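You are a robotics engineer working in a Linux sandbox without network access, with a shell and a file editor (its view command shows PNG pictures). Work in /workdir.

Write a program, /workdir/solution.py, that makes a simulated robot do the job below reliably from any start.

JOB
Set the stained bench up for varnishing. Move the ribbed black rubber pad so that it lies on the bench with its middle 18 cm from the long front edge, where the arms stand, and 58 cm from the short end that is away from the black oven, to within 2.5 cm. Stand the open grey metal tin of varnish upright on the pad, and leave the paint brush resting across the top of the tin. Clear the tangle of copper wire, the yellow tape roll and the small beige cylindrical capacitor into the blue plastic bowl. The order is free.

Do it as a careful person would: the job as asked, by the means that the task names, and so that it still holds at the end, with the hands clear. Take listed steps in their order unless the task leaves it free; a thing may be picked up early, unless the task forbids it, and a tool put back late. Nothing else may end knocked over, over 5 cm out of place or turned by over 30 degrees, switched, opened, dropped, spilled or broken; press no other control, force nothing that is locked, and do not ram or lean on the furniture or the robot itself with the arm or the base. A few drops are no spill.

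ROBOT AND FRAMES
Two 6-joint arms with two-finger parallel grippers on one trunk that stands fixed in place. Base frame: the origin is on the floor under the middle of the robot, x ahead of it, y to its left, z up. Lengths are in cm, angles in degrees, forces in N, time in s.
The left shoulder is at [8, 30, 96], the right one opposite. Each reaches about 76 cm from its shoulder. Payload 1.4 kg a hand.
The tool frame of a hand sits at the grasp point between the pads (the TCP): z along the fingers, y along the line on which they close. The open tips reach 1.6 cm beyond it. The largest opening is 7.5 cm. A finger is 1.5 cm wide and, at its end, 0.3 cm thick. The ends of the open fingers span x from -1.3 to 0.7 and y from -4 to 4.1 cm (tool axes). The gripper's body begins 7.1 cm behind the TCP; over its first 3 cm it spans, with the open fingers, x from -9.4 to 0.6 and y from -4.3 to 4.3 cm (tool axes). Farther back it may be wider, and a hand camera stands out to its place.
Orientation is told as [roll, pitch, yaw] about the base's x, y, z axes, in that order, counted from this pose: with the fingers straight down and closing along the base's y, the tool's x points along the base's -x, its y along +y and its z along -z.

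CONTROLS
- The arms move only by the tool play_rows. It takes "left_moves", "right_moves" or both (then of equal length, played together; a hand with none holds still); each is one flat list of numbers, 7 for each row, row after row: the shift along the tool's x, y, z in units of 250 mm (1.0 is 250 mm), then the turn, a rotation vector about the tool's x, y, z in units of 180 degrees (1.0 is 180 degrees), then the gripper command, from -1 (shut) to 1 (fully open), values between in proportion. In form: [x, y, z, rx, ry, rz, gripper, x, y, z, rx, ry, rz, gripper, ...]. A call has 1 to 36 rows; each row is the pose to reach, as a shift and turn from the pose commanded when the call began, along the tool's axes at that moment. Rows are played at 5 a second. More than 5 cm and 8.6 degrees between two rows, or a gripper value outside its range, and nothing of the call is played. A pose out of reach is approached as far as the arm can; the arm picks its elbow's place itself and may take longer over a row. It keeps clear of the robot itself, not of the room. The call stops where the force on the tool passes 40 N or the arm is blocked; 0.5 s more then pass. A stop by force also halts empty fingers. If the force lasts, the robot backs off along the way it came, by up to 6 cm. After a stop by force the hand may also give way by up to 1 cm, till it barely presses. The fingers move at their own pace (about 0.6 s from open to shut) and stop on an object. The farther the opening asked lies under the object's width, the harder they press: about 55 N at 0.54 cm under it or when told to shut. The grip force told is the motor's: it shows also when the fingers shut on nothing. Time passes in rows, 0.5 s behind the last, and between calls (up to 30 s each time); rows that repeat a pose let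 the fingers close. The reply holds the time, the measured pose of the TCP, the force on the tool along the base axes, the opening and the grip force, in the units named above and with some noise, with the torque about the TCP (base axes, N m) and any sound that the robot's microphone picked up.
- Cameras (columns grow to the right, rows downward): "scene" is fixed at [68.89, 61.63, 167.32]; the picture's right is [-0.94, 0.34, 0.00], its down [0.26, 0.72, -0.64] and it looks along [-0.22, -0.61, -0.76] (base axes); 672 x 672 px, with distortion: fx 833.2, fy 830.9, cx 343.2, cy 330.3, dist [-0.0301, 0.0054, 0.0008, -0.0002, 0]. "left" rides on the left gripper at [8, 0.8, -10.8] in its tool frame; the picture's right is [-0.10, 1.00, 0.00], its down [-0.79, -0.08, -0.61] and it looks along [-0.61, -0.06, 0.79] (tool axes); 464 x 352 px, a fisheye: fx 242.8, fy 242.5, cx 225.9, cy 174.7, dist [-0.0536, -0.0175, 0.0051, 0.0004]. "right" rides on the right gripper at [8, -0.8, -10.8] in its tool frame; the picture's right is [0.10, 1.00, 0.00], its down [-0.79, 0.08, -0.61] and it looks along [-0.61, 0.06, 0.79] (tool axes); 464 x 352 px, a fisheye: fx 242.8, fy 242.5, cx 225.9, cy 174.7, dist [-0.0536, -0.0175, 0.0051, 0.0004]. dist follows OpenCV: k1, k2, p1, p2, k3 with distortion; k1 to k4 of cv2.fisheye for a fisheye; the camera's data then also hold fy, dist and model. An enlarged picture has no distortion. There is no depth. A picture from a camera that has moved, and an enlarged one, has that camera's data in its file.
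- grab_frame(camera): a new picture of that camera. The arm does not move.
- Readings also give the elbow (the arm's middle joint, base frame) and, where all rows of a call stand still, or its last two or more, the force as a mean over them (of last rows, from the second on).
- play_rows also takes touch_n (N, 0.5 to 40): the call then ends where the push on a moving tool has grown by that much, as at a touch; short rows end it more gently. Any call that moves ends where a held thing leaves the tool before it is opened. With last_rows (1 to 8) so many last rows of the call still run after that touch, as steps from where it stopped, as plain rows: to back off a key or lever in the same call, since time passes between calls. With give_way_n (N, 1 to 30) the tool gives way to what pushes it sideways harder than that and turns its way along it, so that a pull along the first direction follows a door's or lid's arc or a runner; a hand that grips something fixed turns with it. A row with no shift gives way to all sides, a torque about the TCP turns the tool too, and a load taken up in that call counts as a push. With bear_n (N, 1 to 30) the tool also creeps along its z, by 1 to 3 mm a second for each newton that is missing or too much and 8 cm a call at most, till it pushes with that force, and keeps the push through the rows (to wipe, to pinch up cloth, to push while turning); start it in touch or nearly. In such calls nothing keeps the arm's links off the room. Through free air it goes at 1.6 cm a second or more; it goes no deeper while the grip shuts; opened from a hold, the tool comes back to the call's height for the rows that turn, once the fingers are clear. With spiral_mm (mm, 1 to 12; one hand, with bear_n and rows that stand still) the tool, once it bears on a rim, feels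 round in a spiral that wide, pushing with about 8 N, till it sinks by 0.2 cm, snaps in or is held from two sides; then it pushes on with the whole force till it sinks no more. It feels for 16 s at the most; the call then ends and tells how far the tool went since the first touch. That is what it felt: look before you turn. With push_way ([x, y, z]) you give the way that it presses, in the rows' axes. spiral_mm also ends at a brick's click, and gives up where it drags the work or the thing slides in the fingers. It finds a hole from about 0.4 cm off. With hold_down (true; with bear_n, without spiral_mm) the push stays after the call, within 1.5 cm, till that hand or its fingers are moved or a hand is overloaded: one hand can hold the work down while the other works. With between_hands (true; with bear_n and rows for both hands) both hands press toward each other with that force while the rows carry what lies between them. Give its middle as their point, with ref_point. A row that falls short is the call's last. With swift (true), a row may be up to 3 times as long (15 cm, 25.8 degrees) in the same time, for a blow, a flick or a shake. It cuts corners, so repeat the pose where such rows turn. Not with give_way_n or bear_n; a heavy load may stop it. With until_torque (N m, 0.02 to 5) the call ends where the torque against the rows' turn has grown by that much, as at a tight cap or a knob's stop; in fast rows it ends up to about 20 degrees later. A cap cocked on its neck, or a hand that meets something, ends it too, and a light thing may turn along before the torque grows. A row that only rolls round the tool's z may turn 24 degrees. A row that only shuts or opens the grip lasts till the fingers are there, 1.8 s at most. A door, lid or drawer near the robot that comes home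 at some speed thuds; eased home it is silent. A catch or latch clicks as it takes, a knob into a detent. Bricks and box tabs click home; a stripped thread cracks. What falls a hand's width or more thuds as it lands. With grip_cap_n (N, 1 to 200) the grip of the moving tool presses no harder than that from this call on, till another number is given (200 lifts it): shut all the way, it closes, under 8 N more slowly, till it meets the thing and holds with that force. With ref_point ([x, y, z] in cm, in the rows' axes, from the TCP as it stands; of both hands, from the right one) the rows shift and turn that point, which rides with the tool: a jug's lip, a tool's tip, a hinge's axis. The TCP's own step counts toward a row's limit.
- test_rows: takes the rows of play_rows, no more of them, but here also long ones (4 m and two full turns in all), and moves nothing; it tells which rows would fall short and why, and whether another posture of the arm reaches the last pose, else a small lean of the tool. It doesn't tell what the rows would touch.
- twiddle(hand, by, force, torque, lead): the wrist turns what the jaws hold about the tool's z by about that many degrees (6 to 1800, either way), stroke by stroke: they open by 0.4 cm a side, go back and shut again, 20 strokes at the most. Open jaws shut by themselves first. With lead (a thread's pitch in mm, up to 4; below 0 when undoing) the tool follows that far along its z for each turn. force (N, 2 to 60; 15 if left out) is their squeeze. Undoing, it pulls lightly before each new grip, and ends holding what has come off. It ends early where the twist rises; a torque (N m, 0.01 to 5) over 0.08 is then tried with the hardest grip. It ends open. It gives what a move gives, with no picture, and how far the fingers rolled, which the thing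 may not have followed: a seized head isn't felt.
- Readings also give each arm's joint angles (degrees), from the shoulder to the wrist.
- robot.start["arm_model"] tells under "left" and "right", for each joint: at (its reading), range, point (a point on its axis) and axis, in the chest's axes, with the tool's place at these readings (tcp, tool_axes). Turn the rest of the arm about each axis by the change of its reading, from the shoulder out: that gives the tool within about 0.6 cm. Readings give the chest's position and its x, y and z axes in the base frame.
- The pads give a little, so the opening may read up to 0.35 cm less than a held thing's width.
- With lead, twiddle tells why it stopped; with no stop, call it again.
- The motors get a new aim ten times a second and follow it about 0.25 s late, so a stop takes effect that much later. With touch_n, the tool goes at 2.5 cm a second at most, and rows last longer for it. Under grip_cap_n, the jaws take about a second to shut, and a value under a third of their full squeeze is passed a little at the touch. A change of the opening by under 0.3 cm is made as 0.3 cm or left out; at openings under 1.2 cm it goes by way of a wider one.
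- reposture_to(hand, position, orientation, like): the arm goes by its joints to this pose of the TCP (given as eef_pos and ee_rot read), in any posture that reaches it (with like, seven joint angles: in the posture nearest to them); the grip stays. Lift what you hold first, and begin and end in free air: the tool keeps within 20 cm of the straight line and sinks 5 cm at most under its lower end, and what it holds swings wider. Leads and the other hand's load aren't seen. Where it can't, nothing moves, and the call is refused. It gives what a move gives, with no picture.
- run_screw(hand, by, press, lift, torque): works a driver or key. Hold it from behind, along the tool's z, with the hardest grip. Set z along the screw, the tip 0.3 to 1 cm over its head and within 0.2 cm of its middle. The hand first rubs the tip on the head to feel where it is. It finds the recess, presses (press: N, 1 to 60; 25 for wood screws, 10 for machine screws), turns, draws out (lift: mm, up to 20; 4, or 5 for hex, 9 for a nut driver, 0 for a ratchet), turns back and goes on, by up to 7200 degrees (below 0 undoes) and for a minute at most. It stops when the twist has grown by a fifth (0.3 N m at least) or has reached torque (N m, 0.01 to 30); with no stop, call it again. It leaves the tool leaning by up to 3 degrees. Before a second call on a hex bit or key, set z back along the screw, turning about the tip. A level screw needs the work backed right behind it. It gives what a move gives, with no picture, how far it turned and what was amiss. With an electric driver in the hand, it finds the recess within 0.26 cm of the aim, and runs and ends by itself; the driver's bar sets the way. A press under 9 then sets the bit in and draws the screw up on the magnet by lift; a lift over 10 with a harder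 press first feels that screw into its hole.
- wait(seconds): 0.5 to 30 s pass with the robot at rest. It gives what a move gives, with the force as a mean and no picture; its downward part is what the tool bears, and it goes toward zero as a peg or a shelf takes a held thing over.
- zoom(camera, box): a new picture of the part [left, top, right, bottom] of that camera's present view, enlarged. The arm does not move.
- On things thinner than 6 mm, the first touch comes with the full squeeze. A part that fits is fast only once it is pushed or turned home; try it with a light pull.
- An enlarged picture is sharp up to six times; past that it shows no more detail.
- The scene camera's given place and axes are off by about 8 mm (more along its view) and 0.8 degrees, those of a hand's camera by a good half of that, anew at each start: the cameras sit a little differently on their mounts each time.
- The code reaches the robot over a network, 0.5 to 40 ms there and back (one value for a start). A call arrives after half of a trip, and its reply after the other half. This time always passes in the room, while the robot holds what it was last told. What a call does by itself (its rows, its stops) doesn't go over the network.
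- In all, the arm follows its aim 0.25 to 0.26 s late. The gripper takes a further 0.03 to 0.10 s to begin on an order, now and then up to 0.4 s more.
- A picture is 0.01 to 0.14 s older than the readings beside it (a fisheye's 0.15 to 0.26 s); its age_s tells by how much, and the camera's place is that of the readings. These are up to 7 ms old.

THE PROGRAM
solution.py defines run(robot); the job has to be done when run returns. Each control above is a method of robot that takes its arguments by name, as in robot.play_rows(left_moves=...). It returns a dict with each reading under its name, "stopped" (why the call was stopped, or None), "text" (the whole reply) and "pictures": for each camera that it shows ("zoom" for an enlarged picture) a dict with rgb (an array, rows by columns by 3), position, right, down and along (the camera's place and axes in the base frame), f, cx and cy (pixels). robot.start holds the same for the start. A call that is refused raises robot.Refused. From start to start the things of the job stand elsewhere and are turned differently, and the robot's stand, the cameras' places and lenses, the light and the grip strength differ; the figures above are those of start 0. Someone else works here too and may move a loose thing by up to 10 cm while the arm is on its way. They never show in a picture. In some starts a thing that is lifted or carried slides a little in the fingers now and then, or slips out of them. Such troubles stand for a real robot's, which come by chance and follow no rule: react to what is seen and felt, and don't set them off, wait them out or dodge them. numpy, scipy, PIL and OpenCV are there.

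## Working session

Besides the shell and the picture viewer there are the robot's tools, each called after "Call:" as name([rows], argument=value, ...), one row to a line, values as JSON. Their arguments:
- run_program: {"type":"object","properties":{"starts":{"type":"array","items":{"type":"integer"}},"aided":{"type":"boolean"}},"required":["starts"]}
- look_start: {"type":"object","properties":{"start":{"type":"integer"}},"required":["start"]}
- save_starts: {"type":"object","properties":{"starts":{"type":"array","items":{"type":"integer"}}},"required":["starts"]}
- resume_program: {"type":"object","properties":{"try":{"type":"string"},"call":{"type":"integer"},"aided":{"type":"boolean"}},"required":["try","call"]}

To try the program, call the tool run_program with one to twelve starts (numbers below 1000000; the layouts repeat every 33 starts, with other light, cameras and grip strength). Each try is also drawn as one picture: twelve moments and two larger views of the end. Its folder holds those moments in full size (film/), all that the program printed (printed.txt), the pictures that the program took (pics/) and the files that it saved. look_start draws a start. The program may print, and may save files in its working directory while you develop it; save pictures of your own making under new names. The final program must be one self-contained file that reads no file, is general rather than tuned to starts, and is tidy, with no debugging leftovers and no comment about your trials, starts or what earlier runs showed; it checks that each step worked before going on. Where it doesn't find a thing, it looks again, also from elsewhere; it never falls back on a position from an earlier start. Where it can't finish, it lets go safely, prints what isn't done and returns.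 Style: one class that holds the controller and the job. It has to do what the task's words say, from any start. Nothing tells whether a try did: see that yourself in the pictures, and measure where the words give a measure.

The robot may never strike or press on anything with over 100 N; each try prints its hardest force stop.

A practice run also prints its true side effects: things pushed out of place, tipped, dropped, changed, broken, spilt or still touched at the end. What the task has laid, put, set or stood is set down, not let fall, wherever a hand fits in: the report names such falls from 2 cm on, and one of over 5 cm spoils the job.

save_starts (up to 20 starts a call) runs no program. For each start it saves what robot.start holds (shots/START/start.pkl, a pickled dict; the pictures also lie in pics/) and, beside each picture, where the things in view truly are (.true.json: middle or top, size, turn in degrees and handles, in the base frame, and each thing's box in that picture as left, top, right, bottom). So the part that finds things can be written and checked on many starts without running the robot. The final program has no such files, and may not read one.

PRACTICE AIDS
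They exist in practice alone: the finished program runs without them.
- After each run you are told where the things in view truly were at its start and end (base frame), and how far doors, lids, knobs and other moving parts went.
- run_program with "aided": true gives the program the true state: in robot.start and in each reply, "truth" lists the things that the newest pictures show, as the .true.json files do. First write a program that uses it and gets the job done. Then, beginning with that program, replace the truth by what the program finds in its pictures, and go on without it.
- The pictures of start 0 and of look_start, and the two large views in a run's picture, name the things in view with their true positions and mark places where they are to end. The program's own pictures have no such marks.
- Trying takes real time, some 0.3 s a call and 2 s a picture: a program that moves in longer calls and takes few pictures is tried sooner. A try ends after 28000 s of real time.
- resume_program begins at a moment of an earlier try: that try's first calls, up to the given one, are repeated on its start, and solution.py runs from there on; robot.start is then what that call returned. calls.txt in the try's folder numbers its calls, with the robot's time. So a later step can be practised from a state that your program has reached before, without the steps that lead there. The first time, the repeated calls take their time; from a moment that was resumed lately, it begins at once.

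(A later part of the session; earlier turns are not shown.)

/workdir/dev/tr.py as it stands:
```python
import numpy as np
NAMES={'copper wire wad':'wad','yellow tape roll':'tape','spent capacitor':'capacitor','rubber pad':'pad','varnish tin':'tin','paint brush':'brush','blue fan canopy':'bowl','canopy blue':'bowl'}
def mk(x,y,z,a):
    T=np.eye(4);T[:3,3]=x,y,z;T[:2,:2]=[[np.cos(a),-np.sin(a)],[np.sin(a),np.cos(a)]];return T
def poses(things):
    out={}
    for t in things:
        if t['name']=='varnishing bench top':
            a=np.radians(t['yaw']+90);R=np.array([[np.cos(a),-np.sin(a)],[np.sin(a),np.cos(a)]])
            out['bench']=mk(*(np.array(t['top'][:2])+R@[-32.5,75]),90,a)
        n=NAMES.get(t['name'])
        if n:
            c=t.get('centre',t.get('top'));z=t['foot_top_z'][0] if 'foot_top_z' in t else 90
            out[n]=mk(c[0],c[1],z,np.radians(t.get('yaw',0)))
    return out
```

Call:
run_program(starts=[219,220,222,223,224,225,226,227], aided=true)

```text
start 219: the program ran to its end; ended at 422 s after 247 calls; force stops 0; side effects: none; picture: runs/031_start219/film.png
truly, at the start (base frame, cm): copper wire wad middle [43.2, -35.9, 90.5], turned 179.0 degrees; canopy blue top [62.6, -32.9, 90.4], turned -60.0 degrees; yellow tape roll middle [51.8, -7.9, 90.9], turned -167.0 degrees; spent capacitor middle [45.1, -16.8, 92.7], turned 167.0 degrees; rubber pad middle [67.7, -12.7, 90.7], turned 180.0 degrees; varnishing bench top top [62.3, -25.0, 90.0], turned -90.0 degrees; varnish tin middle [61.8, 6.4, 93.7], turned -92.0 degrees; paint brush middle [44.1, 20.7, 90.9], turned 81.0 degrees; cotton rag middle [46.7, 35.2, 90.1], its own corners [[58.0, 26.3, 90.1], [55.8, 45.9, 90.1], [36.1, 43.8, 90.1], [38.3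, 24.2, 90.1]], 100% lying open; drying oven door middle [48.8, -67.1, 114.4], turned to -0.0 degrees (shut 0.0, open 88.0); right varnishing bench drawer middle [49.6, -57.9, 77.8], slid to 0.0 (shut 0.0, open 41.5); left varnishing bench drawer middle [49.6, 7.9, 77.8], slid to 0.0 (shut 0.0, open 41.5); blue fan canopy middle [62.6, -32.9, 94.0], turned -60.0 degrees
truly, at the end (base frame, cm): yellow tape roll middle [65.3, -33.1, 92.0], turned -157.0 degrees; rubber pad middle [47.8, -8.1, 90.7], turned -179.0 degrees; varnishing bench top top [62.3, -25.0, 90.0], turned -90.0 degrees; varnish tin middle [48.5, -8.9, 95.1], turned -101.0 degrees; paint brush middle [49.7, -10.8, 99.6], turned 126.0 degrees
truly, parts that move: drying oven door turns from 0 (shut) to 88 (open) degrees: -0 at the start, -0 to -0 on the way, -0 at the end; right varnishing bench drawer slides from 0 (shut) to 415 (open) mm: 0 at the start, 0 to 0 on the way, 0 at the end; left varnishing bench drawer slides from 0 (shut) to 415 (open) mm: 0 at the start, 0 to 0 on the way, 0 at the end
The bench is set up for varnishing.
cpu 111 calls 248

start 220: the program ran to its end; ended at 456 s after 270 calls; force stops 0; side effects: none; picture: runs/031_start220/film.png
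truly, at the start (base frame, cm): copper wire wad middle [44.0, -22.0, 90.5], turned -83.0 degrees; canopy blue top [58.5, -30.3, 90.4], turned 61.0 degrees; yellow tape roll middle [47.8, 3.3, 90.9], turned 176.0 degrees; spent capacitor middle [51.6, 8.8, 92.7], turned 160.0 degrees; rubber pad middle [57.6, -12.4, 90.7], turned 180.0 degrees; varnishing bench top top [67.3, -20.0, 90.0], turned -90.0 degrees; varnish tin middle [64.3, 22.0, 93.7], turned 124.0 degrees; paint brush middle [43.5, 20.0, 90.8], turned 93.0 degrees; cotton rag middle [51.7, 40.2, 90.1], its own corners [[63.0, 31.3, 90.1], [60.8, 50.9, 90.1], [41.1, 48.8, 90.1], [43.3, 29.2, 90.1]], 100% lying open; blue fan canopy middle [58.5, -30.3, 94.0], turned 61.0 degrees; left varnishing bench drawer middle [54.6, 12.9, 77.8], slid to 0.0 (shut 0.0, open 41.5); right varnishing bench drawer middle [54.6, -52.9, 77.8], slid to 0.0 (shut 0.0, open 41.5)
truly, at the end (base frame, cm): copper wire wad middle [61.3, -32.4, 90.9], turned 30.0 degrees; yellow tape roll middle [58.2, -28.6, 92.2], turned -69.0 degrees; spent capacitor middle [58.0, -33.9, 93.1], turned 139.0 degrees; rubber pad middle [52.8, -2.9, 90.7], turned -180.0 degrees; varnishing bench top top [67.3, -20.0, 90.0], turned -90.0 degrees; varnish tin middle [52.7, -2.7, 95.1], turned 123.0 degrees; paint brush middle [53.8, -4.6, 99.6], turned 133.0 degrees
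truly, parts that move: left varnishing bench drawer slides from 0 (shut) to 415 (open) mm: 0 at the start, 0 to 0 on the way, 0 at the end; right varnishing bench drawer slides from 0 (shut) to 415 (open) mm: 0 at the start, 0 to 0 on the way, 0 at the end; drying oven door turns from 0 (shut) to 88 (open) degrees: -0 at the start, -0 to -0 on the way, -0 at the end
The bench is set up for varnishing.
cpu 101 calls 271

start 222: the program ran to its end; ended at 430 s after 263 calls; force stops 0; side effects: none; picture: runs/031_start222/film.png
truly, at the start (base frame, cm): copper wire wad middle [40.3, 7.4, 90.5], turned -35.0 degrees; canopy blue top [64.2, -7.9, 90.4], turned -104.0 degrees; yellow tape roll middle [45.4, -0.2, 90.9], turned -3.0 degrees; spent capacitor middle [53.1, 20.5, 92.7], turned -88.0 degrees; rubber pad middle [71.1, 16.3, 90.7], turned 180.0 degrees; varnishing bench top top [62.3, 0.0, 90.0], turned -90.0 degrees; varnish tin middle [63.9, 28.5, 93.7], turned 154.0 degrees; paint brush middle [38.3, 43.8, 90.8], turned -13.0 degrees; drying oven door middle [48.8, -42.1, 114.4], turned to -0.0 degrees (shut 0.0, open 88.0); left varnishing bench drawer middle [49.6, 32.9, 77.8], slid to 0.0 (shut 0.0, open 41.5); drying oven timer dial middle [47.3, -69.1, 106.6], turned to 0.0 degrees (shut 0.0, open 270.0); cotton rag middle [46.7, 60.2, 90.1], its own corners [[58.0, 51.3, 90.1], [55.8, 70.9, 90.1], [36.1, 68.8, 90.1], [38.3, 49.2, 90.1]], 100% lying open; right varnishing bench drawer middle [49.6, -32.9, 77.8], slid to 0.0 (shut 0.0, open 41.5)
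truly, at the end (base frame, cm): copper wire wad middle [63.4, -11.0, 90.9], turned -160.0 degrees; canopy blue top [63.2, -7.3, 90.4], turned -102.0 degrees; yellow tape roll middle [66.2, -7.1, 91.3], turned -22.0 degrees; spent capacitor middle [61.5, -6.6, 91.8], turned -87.0 degrees; rubber pad middle [48.0, 17.2, 90.7], turned 179.0 degrees; varnishing bench top top [62.3, 0.0, 90.0], turned -90.0 degrees; varnish tin middle [48.9, 17.2, 95.1], turned 159.0 degrees; paint brush middle [47.3, 17.5, 99.6], turned -13.0 degrees; drying oven door middle [48.8, -42.1, 114.4], turned to 0.0 degrees (shut 0.0, open 88.0); cotton rag middle [46.7, 60.2, 90.1], its own corners [[58.0, 51.3, 90.1], [55.8, 70.9, 90.1], [36.1, 68.8, 90.1], [38.3, 49.2, 90.1]], 100% lying open
truly, parts that move: drying oven door turns from 0 (shut) to 88 (open) degrees: -0 at the start, -0 to -0 on the way, 0 at the end; left varnishing bench drawer slides from 0 (shut) to 415 (open) mm: 0 at the start, 0 to 0 on the way, 0 at the end; drying oven timer dial turns from 0 (shut) to 270 (open) degrees: 0 at the start, 0 to 0 on the way, 0 at the end; right varnishing bench drawer slides from 0 (shut) to 415 (open) mm: 0 at the start, 0 to 0 on the way, 0 at the end
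The bench is set up for varnishing.
cpu 114 calls 264

start 223: the program ran to its end; ended at 506 s after 304 calls; force stops 0; side effects: none; picture: runs/031_start223/film.png
truly, at the start (base frame, cm): copper wire wad middle [42.2, -1.4, 90.5], turned -6.0 degrees; canopy blue top [55.7, -16.2, 90.4], turned 61.0 degrees; yellow tape roll middle [56.0, 13.1, 90.9], turned -5.0 degrees; spent capacitor middle [42.5, 10.7, 92.7], turned 101.0 degrees; rubber pad middle [71.4, 3.0, 90.7], turned 180.0 degrees; varnishing bench top top [67.3, -5.0, 90.0], turned -90.0 degrees; varnish tin middle [64.7, 22.2, 93.7], turned 12.0 degrees; paint brush middle [49.3, 34.6, 90.8], turned 105.0 degrees; left varnishing bench drawer middle [54.6, 27.9, 77.8], slid to 0.0 (shut 0.0, open 41.5); right varnishing bench drawer middle [54.6, -37.9, 77.8], slid to 0.0 (shut 0.0, open 41.5); blue fan canopy middle [55.7, -16.2, 94.0], turned 61.0 degrees; cotton rag middle [51.7, 55.2, 90.1], its own corners [[63.0, 46.3, 90.1], [60.8, 65.9, 90.1], [41.1, 63.8, 90.1], [43.3, 44.2, 90.1]], 100% lying open; drying oven door middle [53.8, -47.1, 114.4], turned to -0.0 degrees (shut 0.0, open 88.0)
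truly, at the end (base frame, cm): canopy blue top [55.7, -16.2, 90.4], turned 61.0 degrees; yellow tape roll middle [57.6, -16.7, 92.0], turned -63.0 degrees; spent capacitor middle [53.7, -17.8, 93.1], turned 73.0 degrees; rubber pad middle [52.8, 12.1, 90.7], turned -172.0 degrees; varnishing bench top top [67.3, -5.0, 90.0], turned -90.0 degrees; varnish tin middle [52.8, 12.2, 95.1], turned 14.0 degrees; paint brush middle [54.2, 10.8, 99.6], turned 134.0 degrees
truly, parts that move: left varnishing bench drawer slides from 0 (shut) to 415 (open) mm: 0 at the start, 0 to 0 on the way, 0 at the end; right varnishing bench drawer slides from 0 (shut) to 415 (open) mm: 0 at the start, 0 to 0 on the way, 0 at the end; drying oven door turns from 0 (shut) to 88 (open) degrees: -0 at the start, -0 to -0 on the way, -0 at the end; drying oven timer dial turns from 0 (shut) to 270 (open) degrees: 0 at the start, 0 to 0 on the way, 0 at the end
The bench is set up for varnishing.
cpu 128 calls 305

start 224: the program ran to its end; ended at 519 s after 326 calls; force stops 0; side effects: none; picture: runs/031_start224/film.png
truly, at the start (base frame, cm): copper wire wad middle [40.9, -26.6, 90.5], turned 62.0 degrees; canopy blue top [70.1, -25.3, 90.4], turned 156.0 degrees; yellow tape roll middle [51.8, -12.2, 90.9], turned 130.0 degrees; spent capacitor middle [51.9, -1.9, 92.7], turned -99.0 degrees; rubber pad middle [66.6, -6.6, 90.7], turned 180.0 degrees; varnishing bench top top [67.3, -25.0, 90.0], turned -90.0 degrees; varnish tin middle [67.3, 13.3, 93.7], turned 49.0 degrees; paint brush middle [55.1, 24.0, 90.9], turned 99.0 degrees; cotton rag middle [51.7, 35.2, 90.1], its own corners [[63.0, 26.3, 90.1], [60.8, 45.9, 90.1], [41.1, 43.8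, 90.1], [43.3, 24.2, 90.1]], 100% lying open; right varnishing bench drawer middle [54.6, -57.9, 77.8], slid to 0.0 (shut 0.0, open 41.5); left varnishing bench drawer middle [54.6, 7.9, 77.8], slid to 0.0 (shut 0.0, open 41.5); drying oven door middle [53.8, -67.1, 114.4], turned to -0.0 degrees (shut 0.0, open 88.0)
truly, at the end (base frame, cm): yellow tape roll middle [69.7, -24.7, 91.3], turned 16.0 degrees; spent capacitor middle [72.7, -26.8, 93.1], turned -116.0 degrees; rubber pad middle [52.6, -7.2, 90.7], turned -180.0 degrees; varnish tin middle [52.8, -8.5, 95.1], turned 52.0 degrees; paint brush middle [53.8, -9.8, 99.6], turned 137.0 degrees
truly, parts that move: right varnishing bench drawer slides from 0 (shut) to 415 (open) mm: 0 at the start, 0 to 0 on the way, 0 at the end; left varnishing bench drawer slides from 0 (shut) to 415 (open) mm: 0 at the start, 0 to 0 on the way, 0 at the end; drying oven door turns from 0 (shut) to 88 (open) degrees: -0 at the start, -0 to -0 on the way, -0 at the end
#241 Setback: the brush does not come down
The bench is set up for varnishing.
cpu 112 calls 327

start 225: the program did not end by itself; ended at 151 s after 73 calls; force stops 0; side effects: none; picture: runs/031_start225/film.png
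truly, at the start (base frame, cm): copper wire wad middle [52.7, -19.5, 90.5], turned 103.0 degrees; canopy blue top [67.6, -28.3, 90.4], turned -130.0 degrees; yellow tape roll middle [42.0, -10.6, 90.9], turned -100.0 degrees; spent capacitor middle [42.7, 12.0, 92.7], turned -156.0 degrees; rubber pad middle [60.8, -7.1, 90.7], turned 180.0 degrees; varnishing bench top top [62.3, -20.0, 90.0], turned -90.0 degrees; varnish tin middle [62.2, 4.8, 93.7], turned 46.0 degrees; paint brush middle [59.5, 19.4, 90.8], turned -1.0 degrees; cotton rag middle [46.7, 40.2, 90.1], its own corners [[58.0, 31.3, 90.1], [55.8, 50.9, 90.1], [36.1, 48.8, 90.1], [38.3, 29.2, 90.1]], 100% lying open; drying oven door middle [48.8, -62.1, 114.4], turned to -0.0 degrees (shut 0.0, open 88.0); left varnishing bench drawer middle [49.6, 12.9, 77.8], slid to 0.0 (shut 0.0, open 41.5); right varnishing bench drawer middle [49.6, -52.9, 77.8], slid to 0.0 (shut 0.0, open 41.5)
truly, at the end (base frame, cm): copper wire wad middle [70.6, -27.3, 90.9], turned 91.0 degrees; canopy blue top [67.6, -28.3, 90.4], turned -130.0 degrees; yellow tape roll middle [42.0, -10.6, 90.9], turned -100.0 degrees; spent capacitor middle [42.7, 12.0, 92.7], turned -156.0 degrees; rubber pad middle [60.8, -7.1, 90.7], turned 180.0 degrees; varnishing bench top top [62.3, -20.0, 90.0], turned -90.0 degrees; varnish tin middle [62.2, 4.8, 93.7], turned 46.0 degrees; paint brush middle [59.5, 19.4, 90.8], turned -1.0 degrees; blue fan canopy middle [67.6, -28.3, 94.0], turned -130.0 degrees; drying oven cord middle [90.2, -28.8, 95.5]; drying oven plug middle [93.7, -26.0, 112.0], turned -90.0 degrees; drying oven door middle [48.8, -62.1, 114.4], turned to -0.0 degrees (shut 0.0, open 88.0); cotton rag middle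 [46.7, 40.2, 90.1], its own corners [[58.0, 31.3, 90.1], [55.8, 50.9, 90.1], [36.1, 48.8, 90.1], [38.3, 29.2, 90.1]], 100% lying open
truly, parts that move: drying oven door turns from 0 (shut) to 88 (open) degrees: -0 at the start, -0 to -0 on the way, -0 at the end; left varnishing bench drawer slides from 0 (shut) to 415 (open) mm: 0 at the start, 0 to 0 on the way, 0 at the end; right varnishing bench drawer slides from 0 (shut) to 415 (open) mm: 0 at the start, 0 to 0 on the way, 0 at the end

start 226: the program ran to its end; ended at 439 s after 271 calls; force stops 0; side effects: none; picture: runs/031_start226/film.png
truly, at the start (base frame, cm): copper wire wad middle [34.4, -11.9, 90.5], turned 138.0 degrees; canopy blue top [66.3, -30.0, 90.4], turned -55.0 degrees; yellow tape roll middle [44.5, -16.6, 90.9], turned 102.0 degrees; spent capacitor middle [42.0, 4.5, 92.7], turned -32.0 degrees; rubber pad middle [60.1, -6.6, 90.7], turned 180.0 degrees; varnishing bench top top [62.3, -20.0, 90.0], turned -90.0 degrees; varnish tin middle [68.7, 4.6, 93.7], turned -129.0 degrees; paint brush middle [49.4, 27.9, 90.9], turned -143.0 degrees; cotton rag middle [46.7, 40.2, 90.1], its own corners [[58.0, 31.3, 90.1], [55.8, 50.9, 90.1], [36.1, 48.8, 90.1], [38.3, 29.2, 90.1]], 100% lying open; drying oven door middle [48.8, -62.1, 114.4], turned to -0.0 degrees (shut 0.0, open 88.0); right varnishing bench drawer middle [49.6, -52.9, 77.8], slid to 0.0 (shut 0.0, open 41.5); left varnishing bench drawer middle [49.6, 12.9, 77.8], slid to 0.0 (shut 0.0, open 41.5)
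truly, at the end (base frame, cm): copper wire wad middle [69.6, -29.5, 90.9], turned 19.0 degrees; canopy blue top [66.3, -30.3, 90.4], turned -57.0 degrees; yellow tape roll middle [68.8, -29.8, 92.0], turned 104.0 degrees; spent capacitor middle [65.4, -31.1, 91.8], turned 38.0 degrees; rubber pad middle [47.6, -2.6, 90.7], turned -180.0 degrees; varnishing bench top top [62.3, -20.0, 90.0], turned -90.0 degrees; varnish tin middle [48.0, -2.6, 95.1], turned -128.0 degrees; paint brush middle [49.7, -3.6, 99.6], turned 152.0 degrees
truly, parts that move: drying oven door turns from 0 (shut) to 88 (open) degrees: -0 at the start, -0 to -0 on the way, -0 at the end; right varnishing bench drawer slides from 0 (shut) to 415 (open) mm: 0 at the start, 0 to 0 on the way, 0 at the end; left varnishing bench drawer slides from 0 (shut) to 415 (open) mm: 0 at the start, 0 to 0 on the way, 0 at the end
The bench is set up for varnishing.
cpu 94 calls 272

start 227: the program ran to its end; ended at 452 s after 262 calls; force stops 0; side effects: none; picture: runs/031_start227/film.png
truly, at the start (base frame, cm): copper wire wad middle [34.6, -20.8, 90.5], turned -42.0 degrees; canopy blue top [51.9, -16.3, 90.4], turned -114.0 degrees; yellow tape roll middle [45.4, -2.4, 90.9], turned 81.0 degrees; spent capacitor middle [49.9, 19.4, 92.7], turned -50.0 degrees; rubber pad middle [63.7, 4.8, 90.7], turned 180.0 degrees; varnishing bench top top [62.3, -10.0, 90.0], turned -90.0 degrees; varnish tin middle [66.6, 22.1, 93.7], turned 165.0 degrees; paint brush middle [37.0, 25.8, 90.8], turned 121.0 degrees; drying oven door middle [48.8, -52.1, 114.4], turned to -0.0 degrees (shut 0.0, open 88.0); cotton rag middle [46.7, 50.2, 90.1], its own corners [[58.0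, 41.3, 90.1], [55.8, 60.9, 90.1], [36.1, 58.8, 90.1], [38.3, 39.2, 90.1]], 100% lying open; left varnishing bench drawer middle [49.6, 22.9, 77.8], slid to 0.0 (shut 0.0, open 41.5); right varnishing bench drawer middle [49.6, -42.9, 77.8], slid to 0.0 (shut 0.0, open 41.5); drying oven timer dial middle [47.3, -79.1, 106.6], turned to 0.0 degrees (shut 0.0, open 270.0); blue fan canopy middle [51.9, -16.3, 94.0], turned -114.0 degrees
truly, at the end (base frame, cm): copper wire wad middle [55.3, -16.1, 90.9], turned -124.0 degrees; canopy blue top [51.9, -16.3, 90.4], turned -114.0 degrees; yellow tape roll middle [54.1, -17.6, 92.0], turned 55.0 degrees; spent capacitor middle [49.5, -18.7, 93.1], turned -56.0 degrees; rubber pad middle [48.2, 5.9, 90.7], turned 179.0 degrees; varnishing bench top top [62.3, -10.0, 90.0], turned -90.0 degrees; varnish tin middle [48.6, 6.0, 95.1], turned 169.0 degrees; paint brush middle [50.3, 4.5, 99.6], turned 138.0 degrees; drying oven door middle [48.8, -52.1, 114.4], turned to -0.0 degrees (shut 0.0, open 88.0)
truly, parts that move: drying oven door turns from 0 (shut) to 88 (open) degrees: -0 at the start, -0 to -0 on the way, -0 at the end; left varnishing bench drawer slides from 0 (shut) to 415 (open) mm: 0 at the start, 0 to 0 on the way, 0 at the end; right varnishing bench drawer slides from 0 (shut) to 415 (open) mm: 0 at the start, 0 to 0 on the way, 0 at the end; drying oven timer dial turns from 0 (shut) to 270 (open) degrees: 0 at the start, 0 to 0 on the way, 0 at the end
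The bench is set up for varnishing.
cpu 129 calls 263
```

```bash
cd /workdir; ls -la runs/031_start225; cat runs/031_start225/printed.txt | tail -20; tail -20 runs/031_start225/out.txt; tail -8 runs/031_start225/calls.txt; cat dev/rec.py; dmesg 2>/dev/null | tail -5; free -m; cat /sys/fs/cgroup/memory.events 2>/dev/null; cat /sys/fs/cgroup/memory.max /sys/fs/cgroup/memory.peak; df -h /tmp /workdir
```

```text
total 1172
drwxr-xr-x  4 agent agent    4096 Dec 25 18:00 .
drwxr-xr-x 72 agent agent    4096 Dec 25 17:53 ..
-rw-r--r--  1 agent agent    1385 Jan  1  1970 calls.txt
drwxr-xr-x  2 agent agent    4096 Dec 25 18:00 film
-rw-r--r--  1 agent agent 1067402 Jan  1  1970 film.png
-rw-r--r--  1 agent agent    3745 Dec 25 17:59 out.txt
drwxr-xr-x  2 agent agent    4096 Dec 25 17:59 pics
-rw-r--r--  1 agent agent       0 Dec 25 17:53 printed.txt
-rw-r--r--  1 agent agent  103293 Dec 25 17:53 solution.py
#38 PLAN tape bowl () 5.4 right at [-0.36  0.3   1.92] lean 20 q [ 42.  26.  92.  59.  18. -98.] spare 5.9 5.8s
#38 PLAN wad bowl () 10.8 right at [-0.   -0.16  1.65] lean 25 q [12. 35. 75. 46. -1.  2.] spare 7.2 3.4s
#38 PLAN capacitor bowl () 4.6 right at [-0.29 -0.5   4.04] lean 37 q [ 47.  41.  63.  39.  -9. -10.] spare 4.7 9.3s
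#38 PLAN pad bench () 2.8 right at [ 2.08 -0.    1.89] lean 37 q [26. 52. 48. 46. 14. 22.] spare 2.3 0.3s
#42 look right cam [ 40. -23. 105.] 36/38  err [-0.27 -0.4   0.36] [-1.52  0.22  0.13]
#42 track wad 0.23 0.84 terr [-0.29 -0.09  0.  ]
     settle [ 0.02  0.06 -0.55] -> [0.05 0.03 0.01] 0.2 deg 1 trim [ 0.02  0.05 -0.19] F [2.4, -0.4, 1.3] w 5.8
#46 look right cam [ 40. -23. 101.] 44/46  err [-0.21 -0.56  0.27] [-1.47  0.25 -0.12]
#46 track wad 0.22 0.94 terr [-0.08 -0.17  0.  ]
     settle [-0.06  0.05 -0.51] -> [-0.03 -0.02  0.11] 0.1 deg 3 trim [ 0.08  0.08 -0.29] F [-5.7, -1.9, -1.0] w 5.8
     settle [-0.16 -0.03 -0.41] -> [-0.16  0.05 -0.29] 0.6 deg 5 trim [-0.61 -0.05 -1.91] F [1.6, 0.1, 7.9] w 5.8
     settle [0.57 0.11 1.87] -> [ 0.03 -0.09  0.11] 0.2 deg 2 trim [0.11 0.1  0.6 ] F [9.8, 3.3, 2.1] w 3.11
#60 place 5.8 [ 70.32 -28.05  91.7 ] lean 47 tilt 23 low 91.0 room 0.4
     by things [ 0.22  0.27 -0.43]
#65 look right cam [ 53. -29. 104.] 0/0 NOT REGISTERED err [ 0.01 -0.29 -0.16] [-1.47  0.25 -0.12]
#66 track bowl 0.02 0.28 terr [ 0.27 -0.67  0.  ]
     settle [ 0.19 -0.07  0.12] -> [ 0.19 -0.07  0.12] 0.3 deg 0 trim [ 0.    0.   -0.35] F [-7.6, 1.1, -1.9] w 3.11
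     settle [ 0.26  0.05 -0.18] -> [-0.14 -0.01 -0.01] 0.2 deg 2 trim [ 0.3   0.12 -0.2 ] F [-4.6, -0.2, -1.0] w 3.11
     settle [-0.05 -0.03 -0.27] -> [-0.05 -0.03 -0.27] 0.3 deg 0 trim [ 0.3   0.12 -0.2 ] F [-9.5, -0.6, -1.9] w 3.11
#73 PLAN tape bowl () 5.2 right at [-0.26  0.    1.96] lean 19 q [29. 22. 91. 49.  8. 28.] spare 11.2 4.7s
66 136.9 s zoom
67 139.5 s play_rows
68 142.3 s play_rows
69 143.0 s play_rows
70 143.7 s play_rows
71 145.6 s play_rows
72 147.6 s play_rows
73 150.9 s play_rows


import sys, pickle, time, traceback
sys.path.insert(0, '/workdir/dev')
import tr
np.set_printoptions(precision=2, suppress=True, linewidth=200)


class Rec:
    def __init__(s, robot):
        s.robot, s.start, s.Refused, s.log = robot, robot.start, robot.Refused, [('start', {}, robot.start)]
        s.truth = tr.poses(robot.start.get('truth', []))

    def __getattr__(s, n):
        def call(**k):
            r = getattr(s.robot, n)(**k)
            s.log.append((n, k, r))
            s.truth.update(tr.poses(r.get('truth', [])))
            return r
        return call


def run(robot):
    R = Rec(robot)
    real = sys.stdout
    sys.stdout = open('out.txt', 'w', buffering=1)
    t = time.process_time()
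    try:
        import dbg
        J = dbg.wrap(globals())(R)
        J.main()
    except Exception:
        traceback.print_exc(file=sys.stdout)
        print(traceback.format_exc()[-600:], file=real)
    finally:
        pickle.dump(R.log, open('log.pkl', 'wb'))
        print('cpu %.0f calls %d' % (time.process_time() - t, len(R.log)))
        sys.stdout = real
        lines = [l[:110] for l in open('out.txt') if 'Setback' in l or 'Not done' in l or 'is set up' in l or l.startswith('cpu') or 'Error' in l]
        print(''.join(lines if len(lines) < 9 else lines[:5] + ['...\n'] + lines[-3:]))
               total        used        free      shared  buff/cache   available
Mem:            3984         348        3530          13         333        3635
Swap:              0           0           0
Filesystem      Size  Used Avail Use% Mounted on
/dev/vda        252G  8.8G   73G  11% /
/dev/vda        252G  8.8G   73G  11% /cat: /sys/fs/cgroup/memory.max: No such file or directory
cat: /sys/fs/cgroup/memory.peak: No such file or directory
```

```bash
cd /workdir/dev; ls; cat dbg.py | head -90; cat sim.py | head -60
```

```text
__pycache__
a.png
b.png
cap.pkl
core.py
dbg.py
e1.py
e2.py
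ed.py
j2.pkl
j2b.pkl
kin.py
lg.py
m0.png
m1.png
m2.png
m3.png
m4.png
m5.png
mean_left.png
mean_right.png
mont.py
rec.py
rep.py
sim.py
sim_all.txt
sol.py
sur.py
t1.py
t10.py
t11.py
t12.py
t13.py
t14.py
t15.py
t16.py
t17.py
t18.py
t19.py
t2.py
t20.py
t21.py
t22.py
t23.py
t24.py
t25.py
t26.py
t27.py
t28.py
t29.py
t3.py
t30.py
t31.py
t32.py
t33.py
t34.py
t35.py
t36.py
t37.py
t38.py
t4.py
t40.py
t41.py
t42.py
t43.py
t44.py
t5.py
t6.py
t7.py
t8.py
t9.py
tab.py
tr.py
vis.py
x.py
x_drag.py
x_head.py
x_pinch.py
x_push.py
x_save.py
x_scratch.py
import numpy as np,time
def wrap(G):
    globals().update(G)
    class Dbg(G['BenchJob']):
        def main(s):
            s.work()
        def attempt(s,step):
            def f():
                try: step()
                except RuntimeError: print(s.n(),end=' ');raise
                except Exception:
                    import traceback,sys;traceback.print_exc(file=sys.stdout);raise
            return super().attempt(f)
        def best_stroke(s,*a):
            r=super().best_stroke(*a)
            print(s.n(),'STROKE',a,'%.1f'%r[0],r[1] and ((inverse(s.things[a[0]][1])@r[2]@[0,-2.4*np.sign(r[2][2,1]),1.6,1])[:2],'lean %.0f spare %.1f'%(np.arccos(-r[2][2,2])/DEG,s.joints(r[1],r[2])[1])));return r
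        def survey(s):
            super().survey();s.report()
        def terr(s,n):
            T=s.robot.truth
            return (s.things[n][1]-T[n])[:3,3] if n in T and n in s.things else ''
        def unchanged(s,views,name,place):
            s.main_name=name;r=super().unchanged(views,name,place);s.main_name=0;return r
        main_name=0
        def track(s,name,views):
            r=super().track(name,views)
            if s.main_name in(0,name) or (r or 0)>2: print(s.n(),'track',name,r if r is None else '%.2f'%r,'%.2f'%s.lastm,'terr',s.terr(name))
            return r
        def look_in_bowl(s):
            r=super().look_in_bowl();print(s.n(),'in bowl',r);return r
        def inspect(s):
            print(s.n(),'INSPECT');super().inspect();s.report()
        def fit(s,*a):
            r=super().fit(*a)
            if a[-1]==0.6: s.lastm=r[1]
            return r
        def fit_held(s,v):
            a=s.held[3];r=super().fit_held(v);d=between(a,s.held[3]);print(s.n(),'fit_held',r,d[:3],d[3:]/DEG);return r
        def plan(s,name,site,without=()):
            t=time.process_time();r=super().plan(name,site,without);x=''
            if np.isfinite(r[0]):
                sh,P=s.things[name];g=grips(sh)[0][r[2]];T=P@g;q,sp=s.joints(r[1],T);x='%.1f %s at %s lean %.0f q %s spare %.1f'%(r[0],r[1],g[:3,3],np.arccos(-T[2,2])/DEG,(q/DEG).round(),sp)
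            print(s.n(),'PLAN',name,site['on'],without,x,'%.1fs'%(time.process_time()-t));return r
        def best_place(s,side,name,shape,inside,width,site,without=()):
            r=super().best_place(side,name,shape,inside,width,site,without)
            if s.held and r[1] is not None:
                T=r[1]@inverse(inside);print(s.n(),'place %.1f'%r[0],apply(r[1],skin(shape)).mean(0),'lean %.0f tilt %.0f'%(np.arccos(-T[2,2])/DEG,tilt(r[1])/DEG),'low %.1f'%(apply(r[1],skin(shape))[:,2].min()),'room %.1f'%s.clearance(side,T[None],min(7.5,width+1.6),close=('bench',))[0])
            return r
        def settle(s,side,target,tol,rounds=8):
            n=len(s.robot.log);m0=between(s.hand(side),target);super().settle(side,target,tol,rounds);m=between(s.hand(side),target)
            print('     settle',m0[:3],'->',m[:3],'%.1f deg'%(norm(m[3:])/DEG),len(s.robot.log)-n,'trim',s.trim[side][:3],'F',s.state[side+'_ft_force'],'w',s.width(side))
        def n(s): return '#%d'%(len(s.robot.log)-1)
        def report(s):
            T=s.robot.truth
            if 'bench' in T:
                g=apply(T['bench'],np.array([[18,-58,0.]]))[0];print('goal err',s.goal()-g,'length %.1f'%s.length)
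            for n in THINGS:
                if n not in s.things: print('  ',n,'cleared' if n in s.cleared else 'MISSING');continue
                sh,P=s.things[n]
                if n in T: print('  ',sh,(P-T[n])[:3,3],'%.0f'%((heading(P)-heading(T[n]))/DEG%360) if SHAPES[sh]['turns'] else '')
        def fit_bench(s,views):
            r=super().fit_bench(views);T=s.robot.truth
            if 'bench' in T:
                d=inverse(T['bench'])@s.bench;print(s.n(),'bench',r,s.way,'front %.1f end %.1f ang %.1f oven %.1f'%(d[0,3]+50*np.sin(heading(d)),d[1,3],heading(d)/DEG,s.length-d[1,3]))
            return r
        def hand_look(s,side):
            v=super().hand_look(side);e=s.error[side]
            print(s.n(),'look',side,'cam',v['pose'][:3,3].round(),'%d/%d'%v.get('fit',(0,0)),'' if 'links' in v else 'NOT REGISTERED','err',e[:3],e[3:]/DEG);return v
        def register_by_things(s,v,side):
            e=s.error[side];super().register_by_things(v,side);print('     by things',(s.error[side]-e)[:3])
        def fit_mount_(s,v):
            r=super().fit_mount(v);d=between(inverse(s.mount[v['side']]),inverse(r[1]));print('   mount',v['side'],'%.2f'%r[0],d[:3],d[3:]/DEG);return r
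        def search(s,name,views,*a,**k):
            t=time.process_time();r=super().search(name,views,*a,**k)
            if not a: print(s.n(),'search',name,'%.2f'%r[0],r[1],None if r[2] is None else r[2][:3,3],'%.1fs'%(time.process_time()-t))
            return r
    return Dbg
"""kinematic dry run of the whole job from true positions"""
import sys;sys.path.insert(0,'/workdir/dev')
import os,sol,pickle,json,tr,time,numpy as np,io,contextlib
from sol import *
np.set_printoptions(precision=1,suppress=True,linewidth=200)
def truth(i):
    T={}
    for k in (i,i+33,i-33):
        for c in ['scene','left','right']:
            try:
                for a,b in tr.poses(json.load(open(f'/workdir/shots/{k}/pics/000_{c}.true.json'))['things']).items(): T.setdefault(a,b)
            except FileNotFoundError: pass
    T.setdefault('bowl',shift(*{5:(52,-8),13:(55,-10),24:(56,-12)}.get(i,(50,-20)),90))
    return T
class Rob:
    Refused=ZeroDivisionError
class Sim(BenchJob):
    def __init__(s,i,seed=None):
        r=Rob();r.start=pickle.load(open(f'/workdir/shots/{i}/start.pkl','rb'));super().__init__(r);s.state=dict(s.state)
        T=truth(i);s.bench=T['bench'];s.length=94.5;s.measured=True;s.map={'a':1};s.located=set(SIDES);s.notes=[];s.minroom=9
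        s.things={n:(n,T[n]) for n in THINGS};s.at={x:s.reading(x) for x in SIDES}
        s.error={'left':np.r_[-.3,.8,-.65,np.array([1.9,2.5,-.6])*DEG],'right':np.r_[.1,-.2,-.7,np.array([-1,2,-1.3])*DEG]}
        if seed is not None:
            g=np.random.default_rng(seed+100*i)
            for _ in range(200):
                n=list(THINGS)[g.integers(7)];a=g.uniform(0,6.3);P=shift(*(g.uniform(5,10)*np.array([np.cos(a),np.sin(a),0])))@T[n];pts=apply(P,skin(n))
                if s.on_top(pts,1).all() and all(distance_to(m,T[m],pts).min()>1 and distance_to(n,P,apply(T[m],skin(m))).min()>1 for m in THINGS if m!=n):
                    s.things[n]=n,P;s.notes.append('[%s %s]'%(n,P[:2,3]));break
        for x in SIDES: s.at[x]=forward(x,np.r_[SIDES[x]*90*DEG,FOLDED,0,0])[0];s.command[x]=s.at[x];s.parked.add(x)
    def reading(s,side): return s.at[side] if hasattr(s,'at') else super().reading(side)
    def play(s,side,commands,openings,**k):
        commands=nudge(commands,-s.trim[side])
        sp=solve(side,commands)[1].min()
        if sp<-.5: s.notes.append('REACH%.1f'%sp)
        s.at[side]=commands[-1];s.command[side]=nudge(commands[-1],s.trim[side]);s.opening[side]=openings[-1]
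        if k.get('grip_cap_n'): s.state[side+'_gripper_width']=s.w
        elif not(s.held and openings[-1]==0): s.state[side+'_gripper_width']=openings[-1]
    def settle(s,*a,**k): pass
    def survey(s): pass
    def inspect(s):
        for x in SIDES: s.park(x)
    def hand_look(s,side): return {'a':1}
    def scene_look(s,*a): return {'a':1}
    def track(s,*a):
        s.nn=getattr(s,'nn',0);return 0
    def fit_held(s,v): return 0
    def carry_out(s,name,site,plan):
        sh,P=s.things[name];g=grips(sh);s.w=g[3][plan[2]];T=P@g[0][plan[2]]
        x=' x%.0f'%(g[0][plan[2]]@[0,0,1.1,1])[0] if name in('brush','pad') else ''
        s.notes.append('%s%s>%s %s %.0f° %.1f'%(name[:3],x,site['on'][:3] if site['back']>5 or len(site['choices'])<99 else 'ASIDE',plan[1][0].upper(),np.arccos(-T[2,2])/DEG,plan[0])+(' h%.1f'%(apply(plan[3],skin(sh))[:,2].min()-90.4) if site['on']=='bowl' else ''))
        super().carry_out(name,site,plan)
    def draw_nearer(s,n):
        a=s.things[n][1];super().draw_nearer(n);s.notes.append('DRAW %s %s'%(n,(s.things[n][1]-a)[:2,3]))
def go(a):
    i,seed=a;t=time.time();J=Sim(i,seed);f=io.StringIO()
    with contextlib.redirect_stdout(f): J.work()
    msg=[l for l in f.getvalue().split('\n') if l and 'is set up' not in l]
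    notes=J.notes if msg or os.environ.get('FULL') else [x for x in J.notes if x[0] in '[DR' or 'ASIDE' in x]
    return '%2d %3.0fs %s%s'%(i,time.time()-t,' | '.join(notes),'\n      !! '+'; '.join(dict.fromkeys(msg)) if msg else '')
if __name__=='__main__':
```

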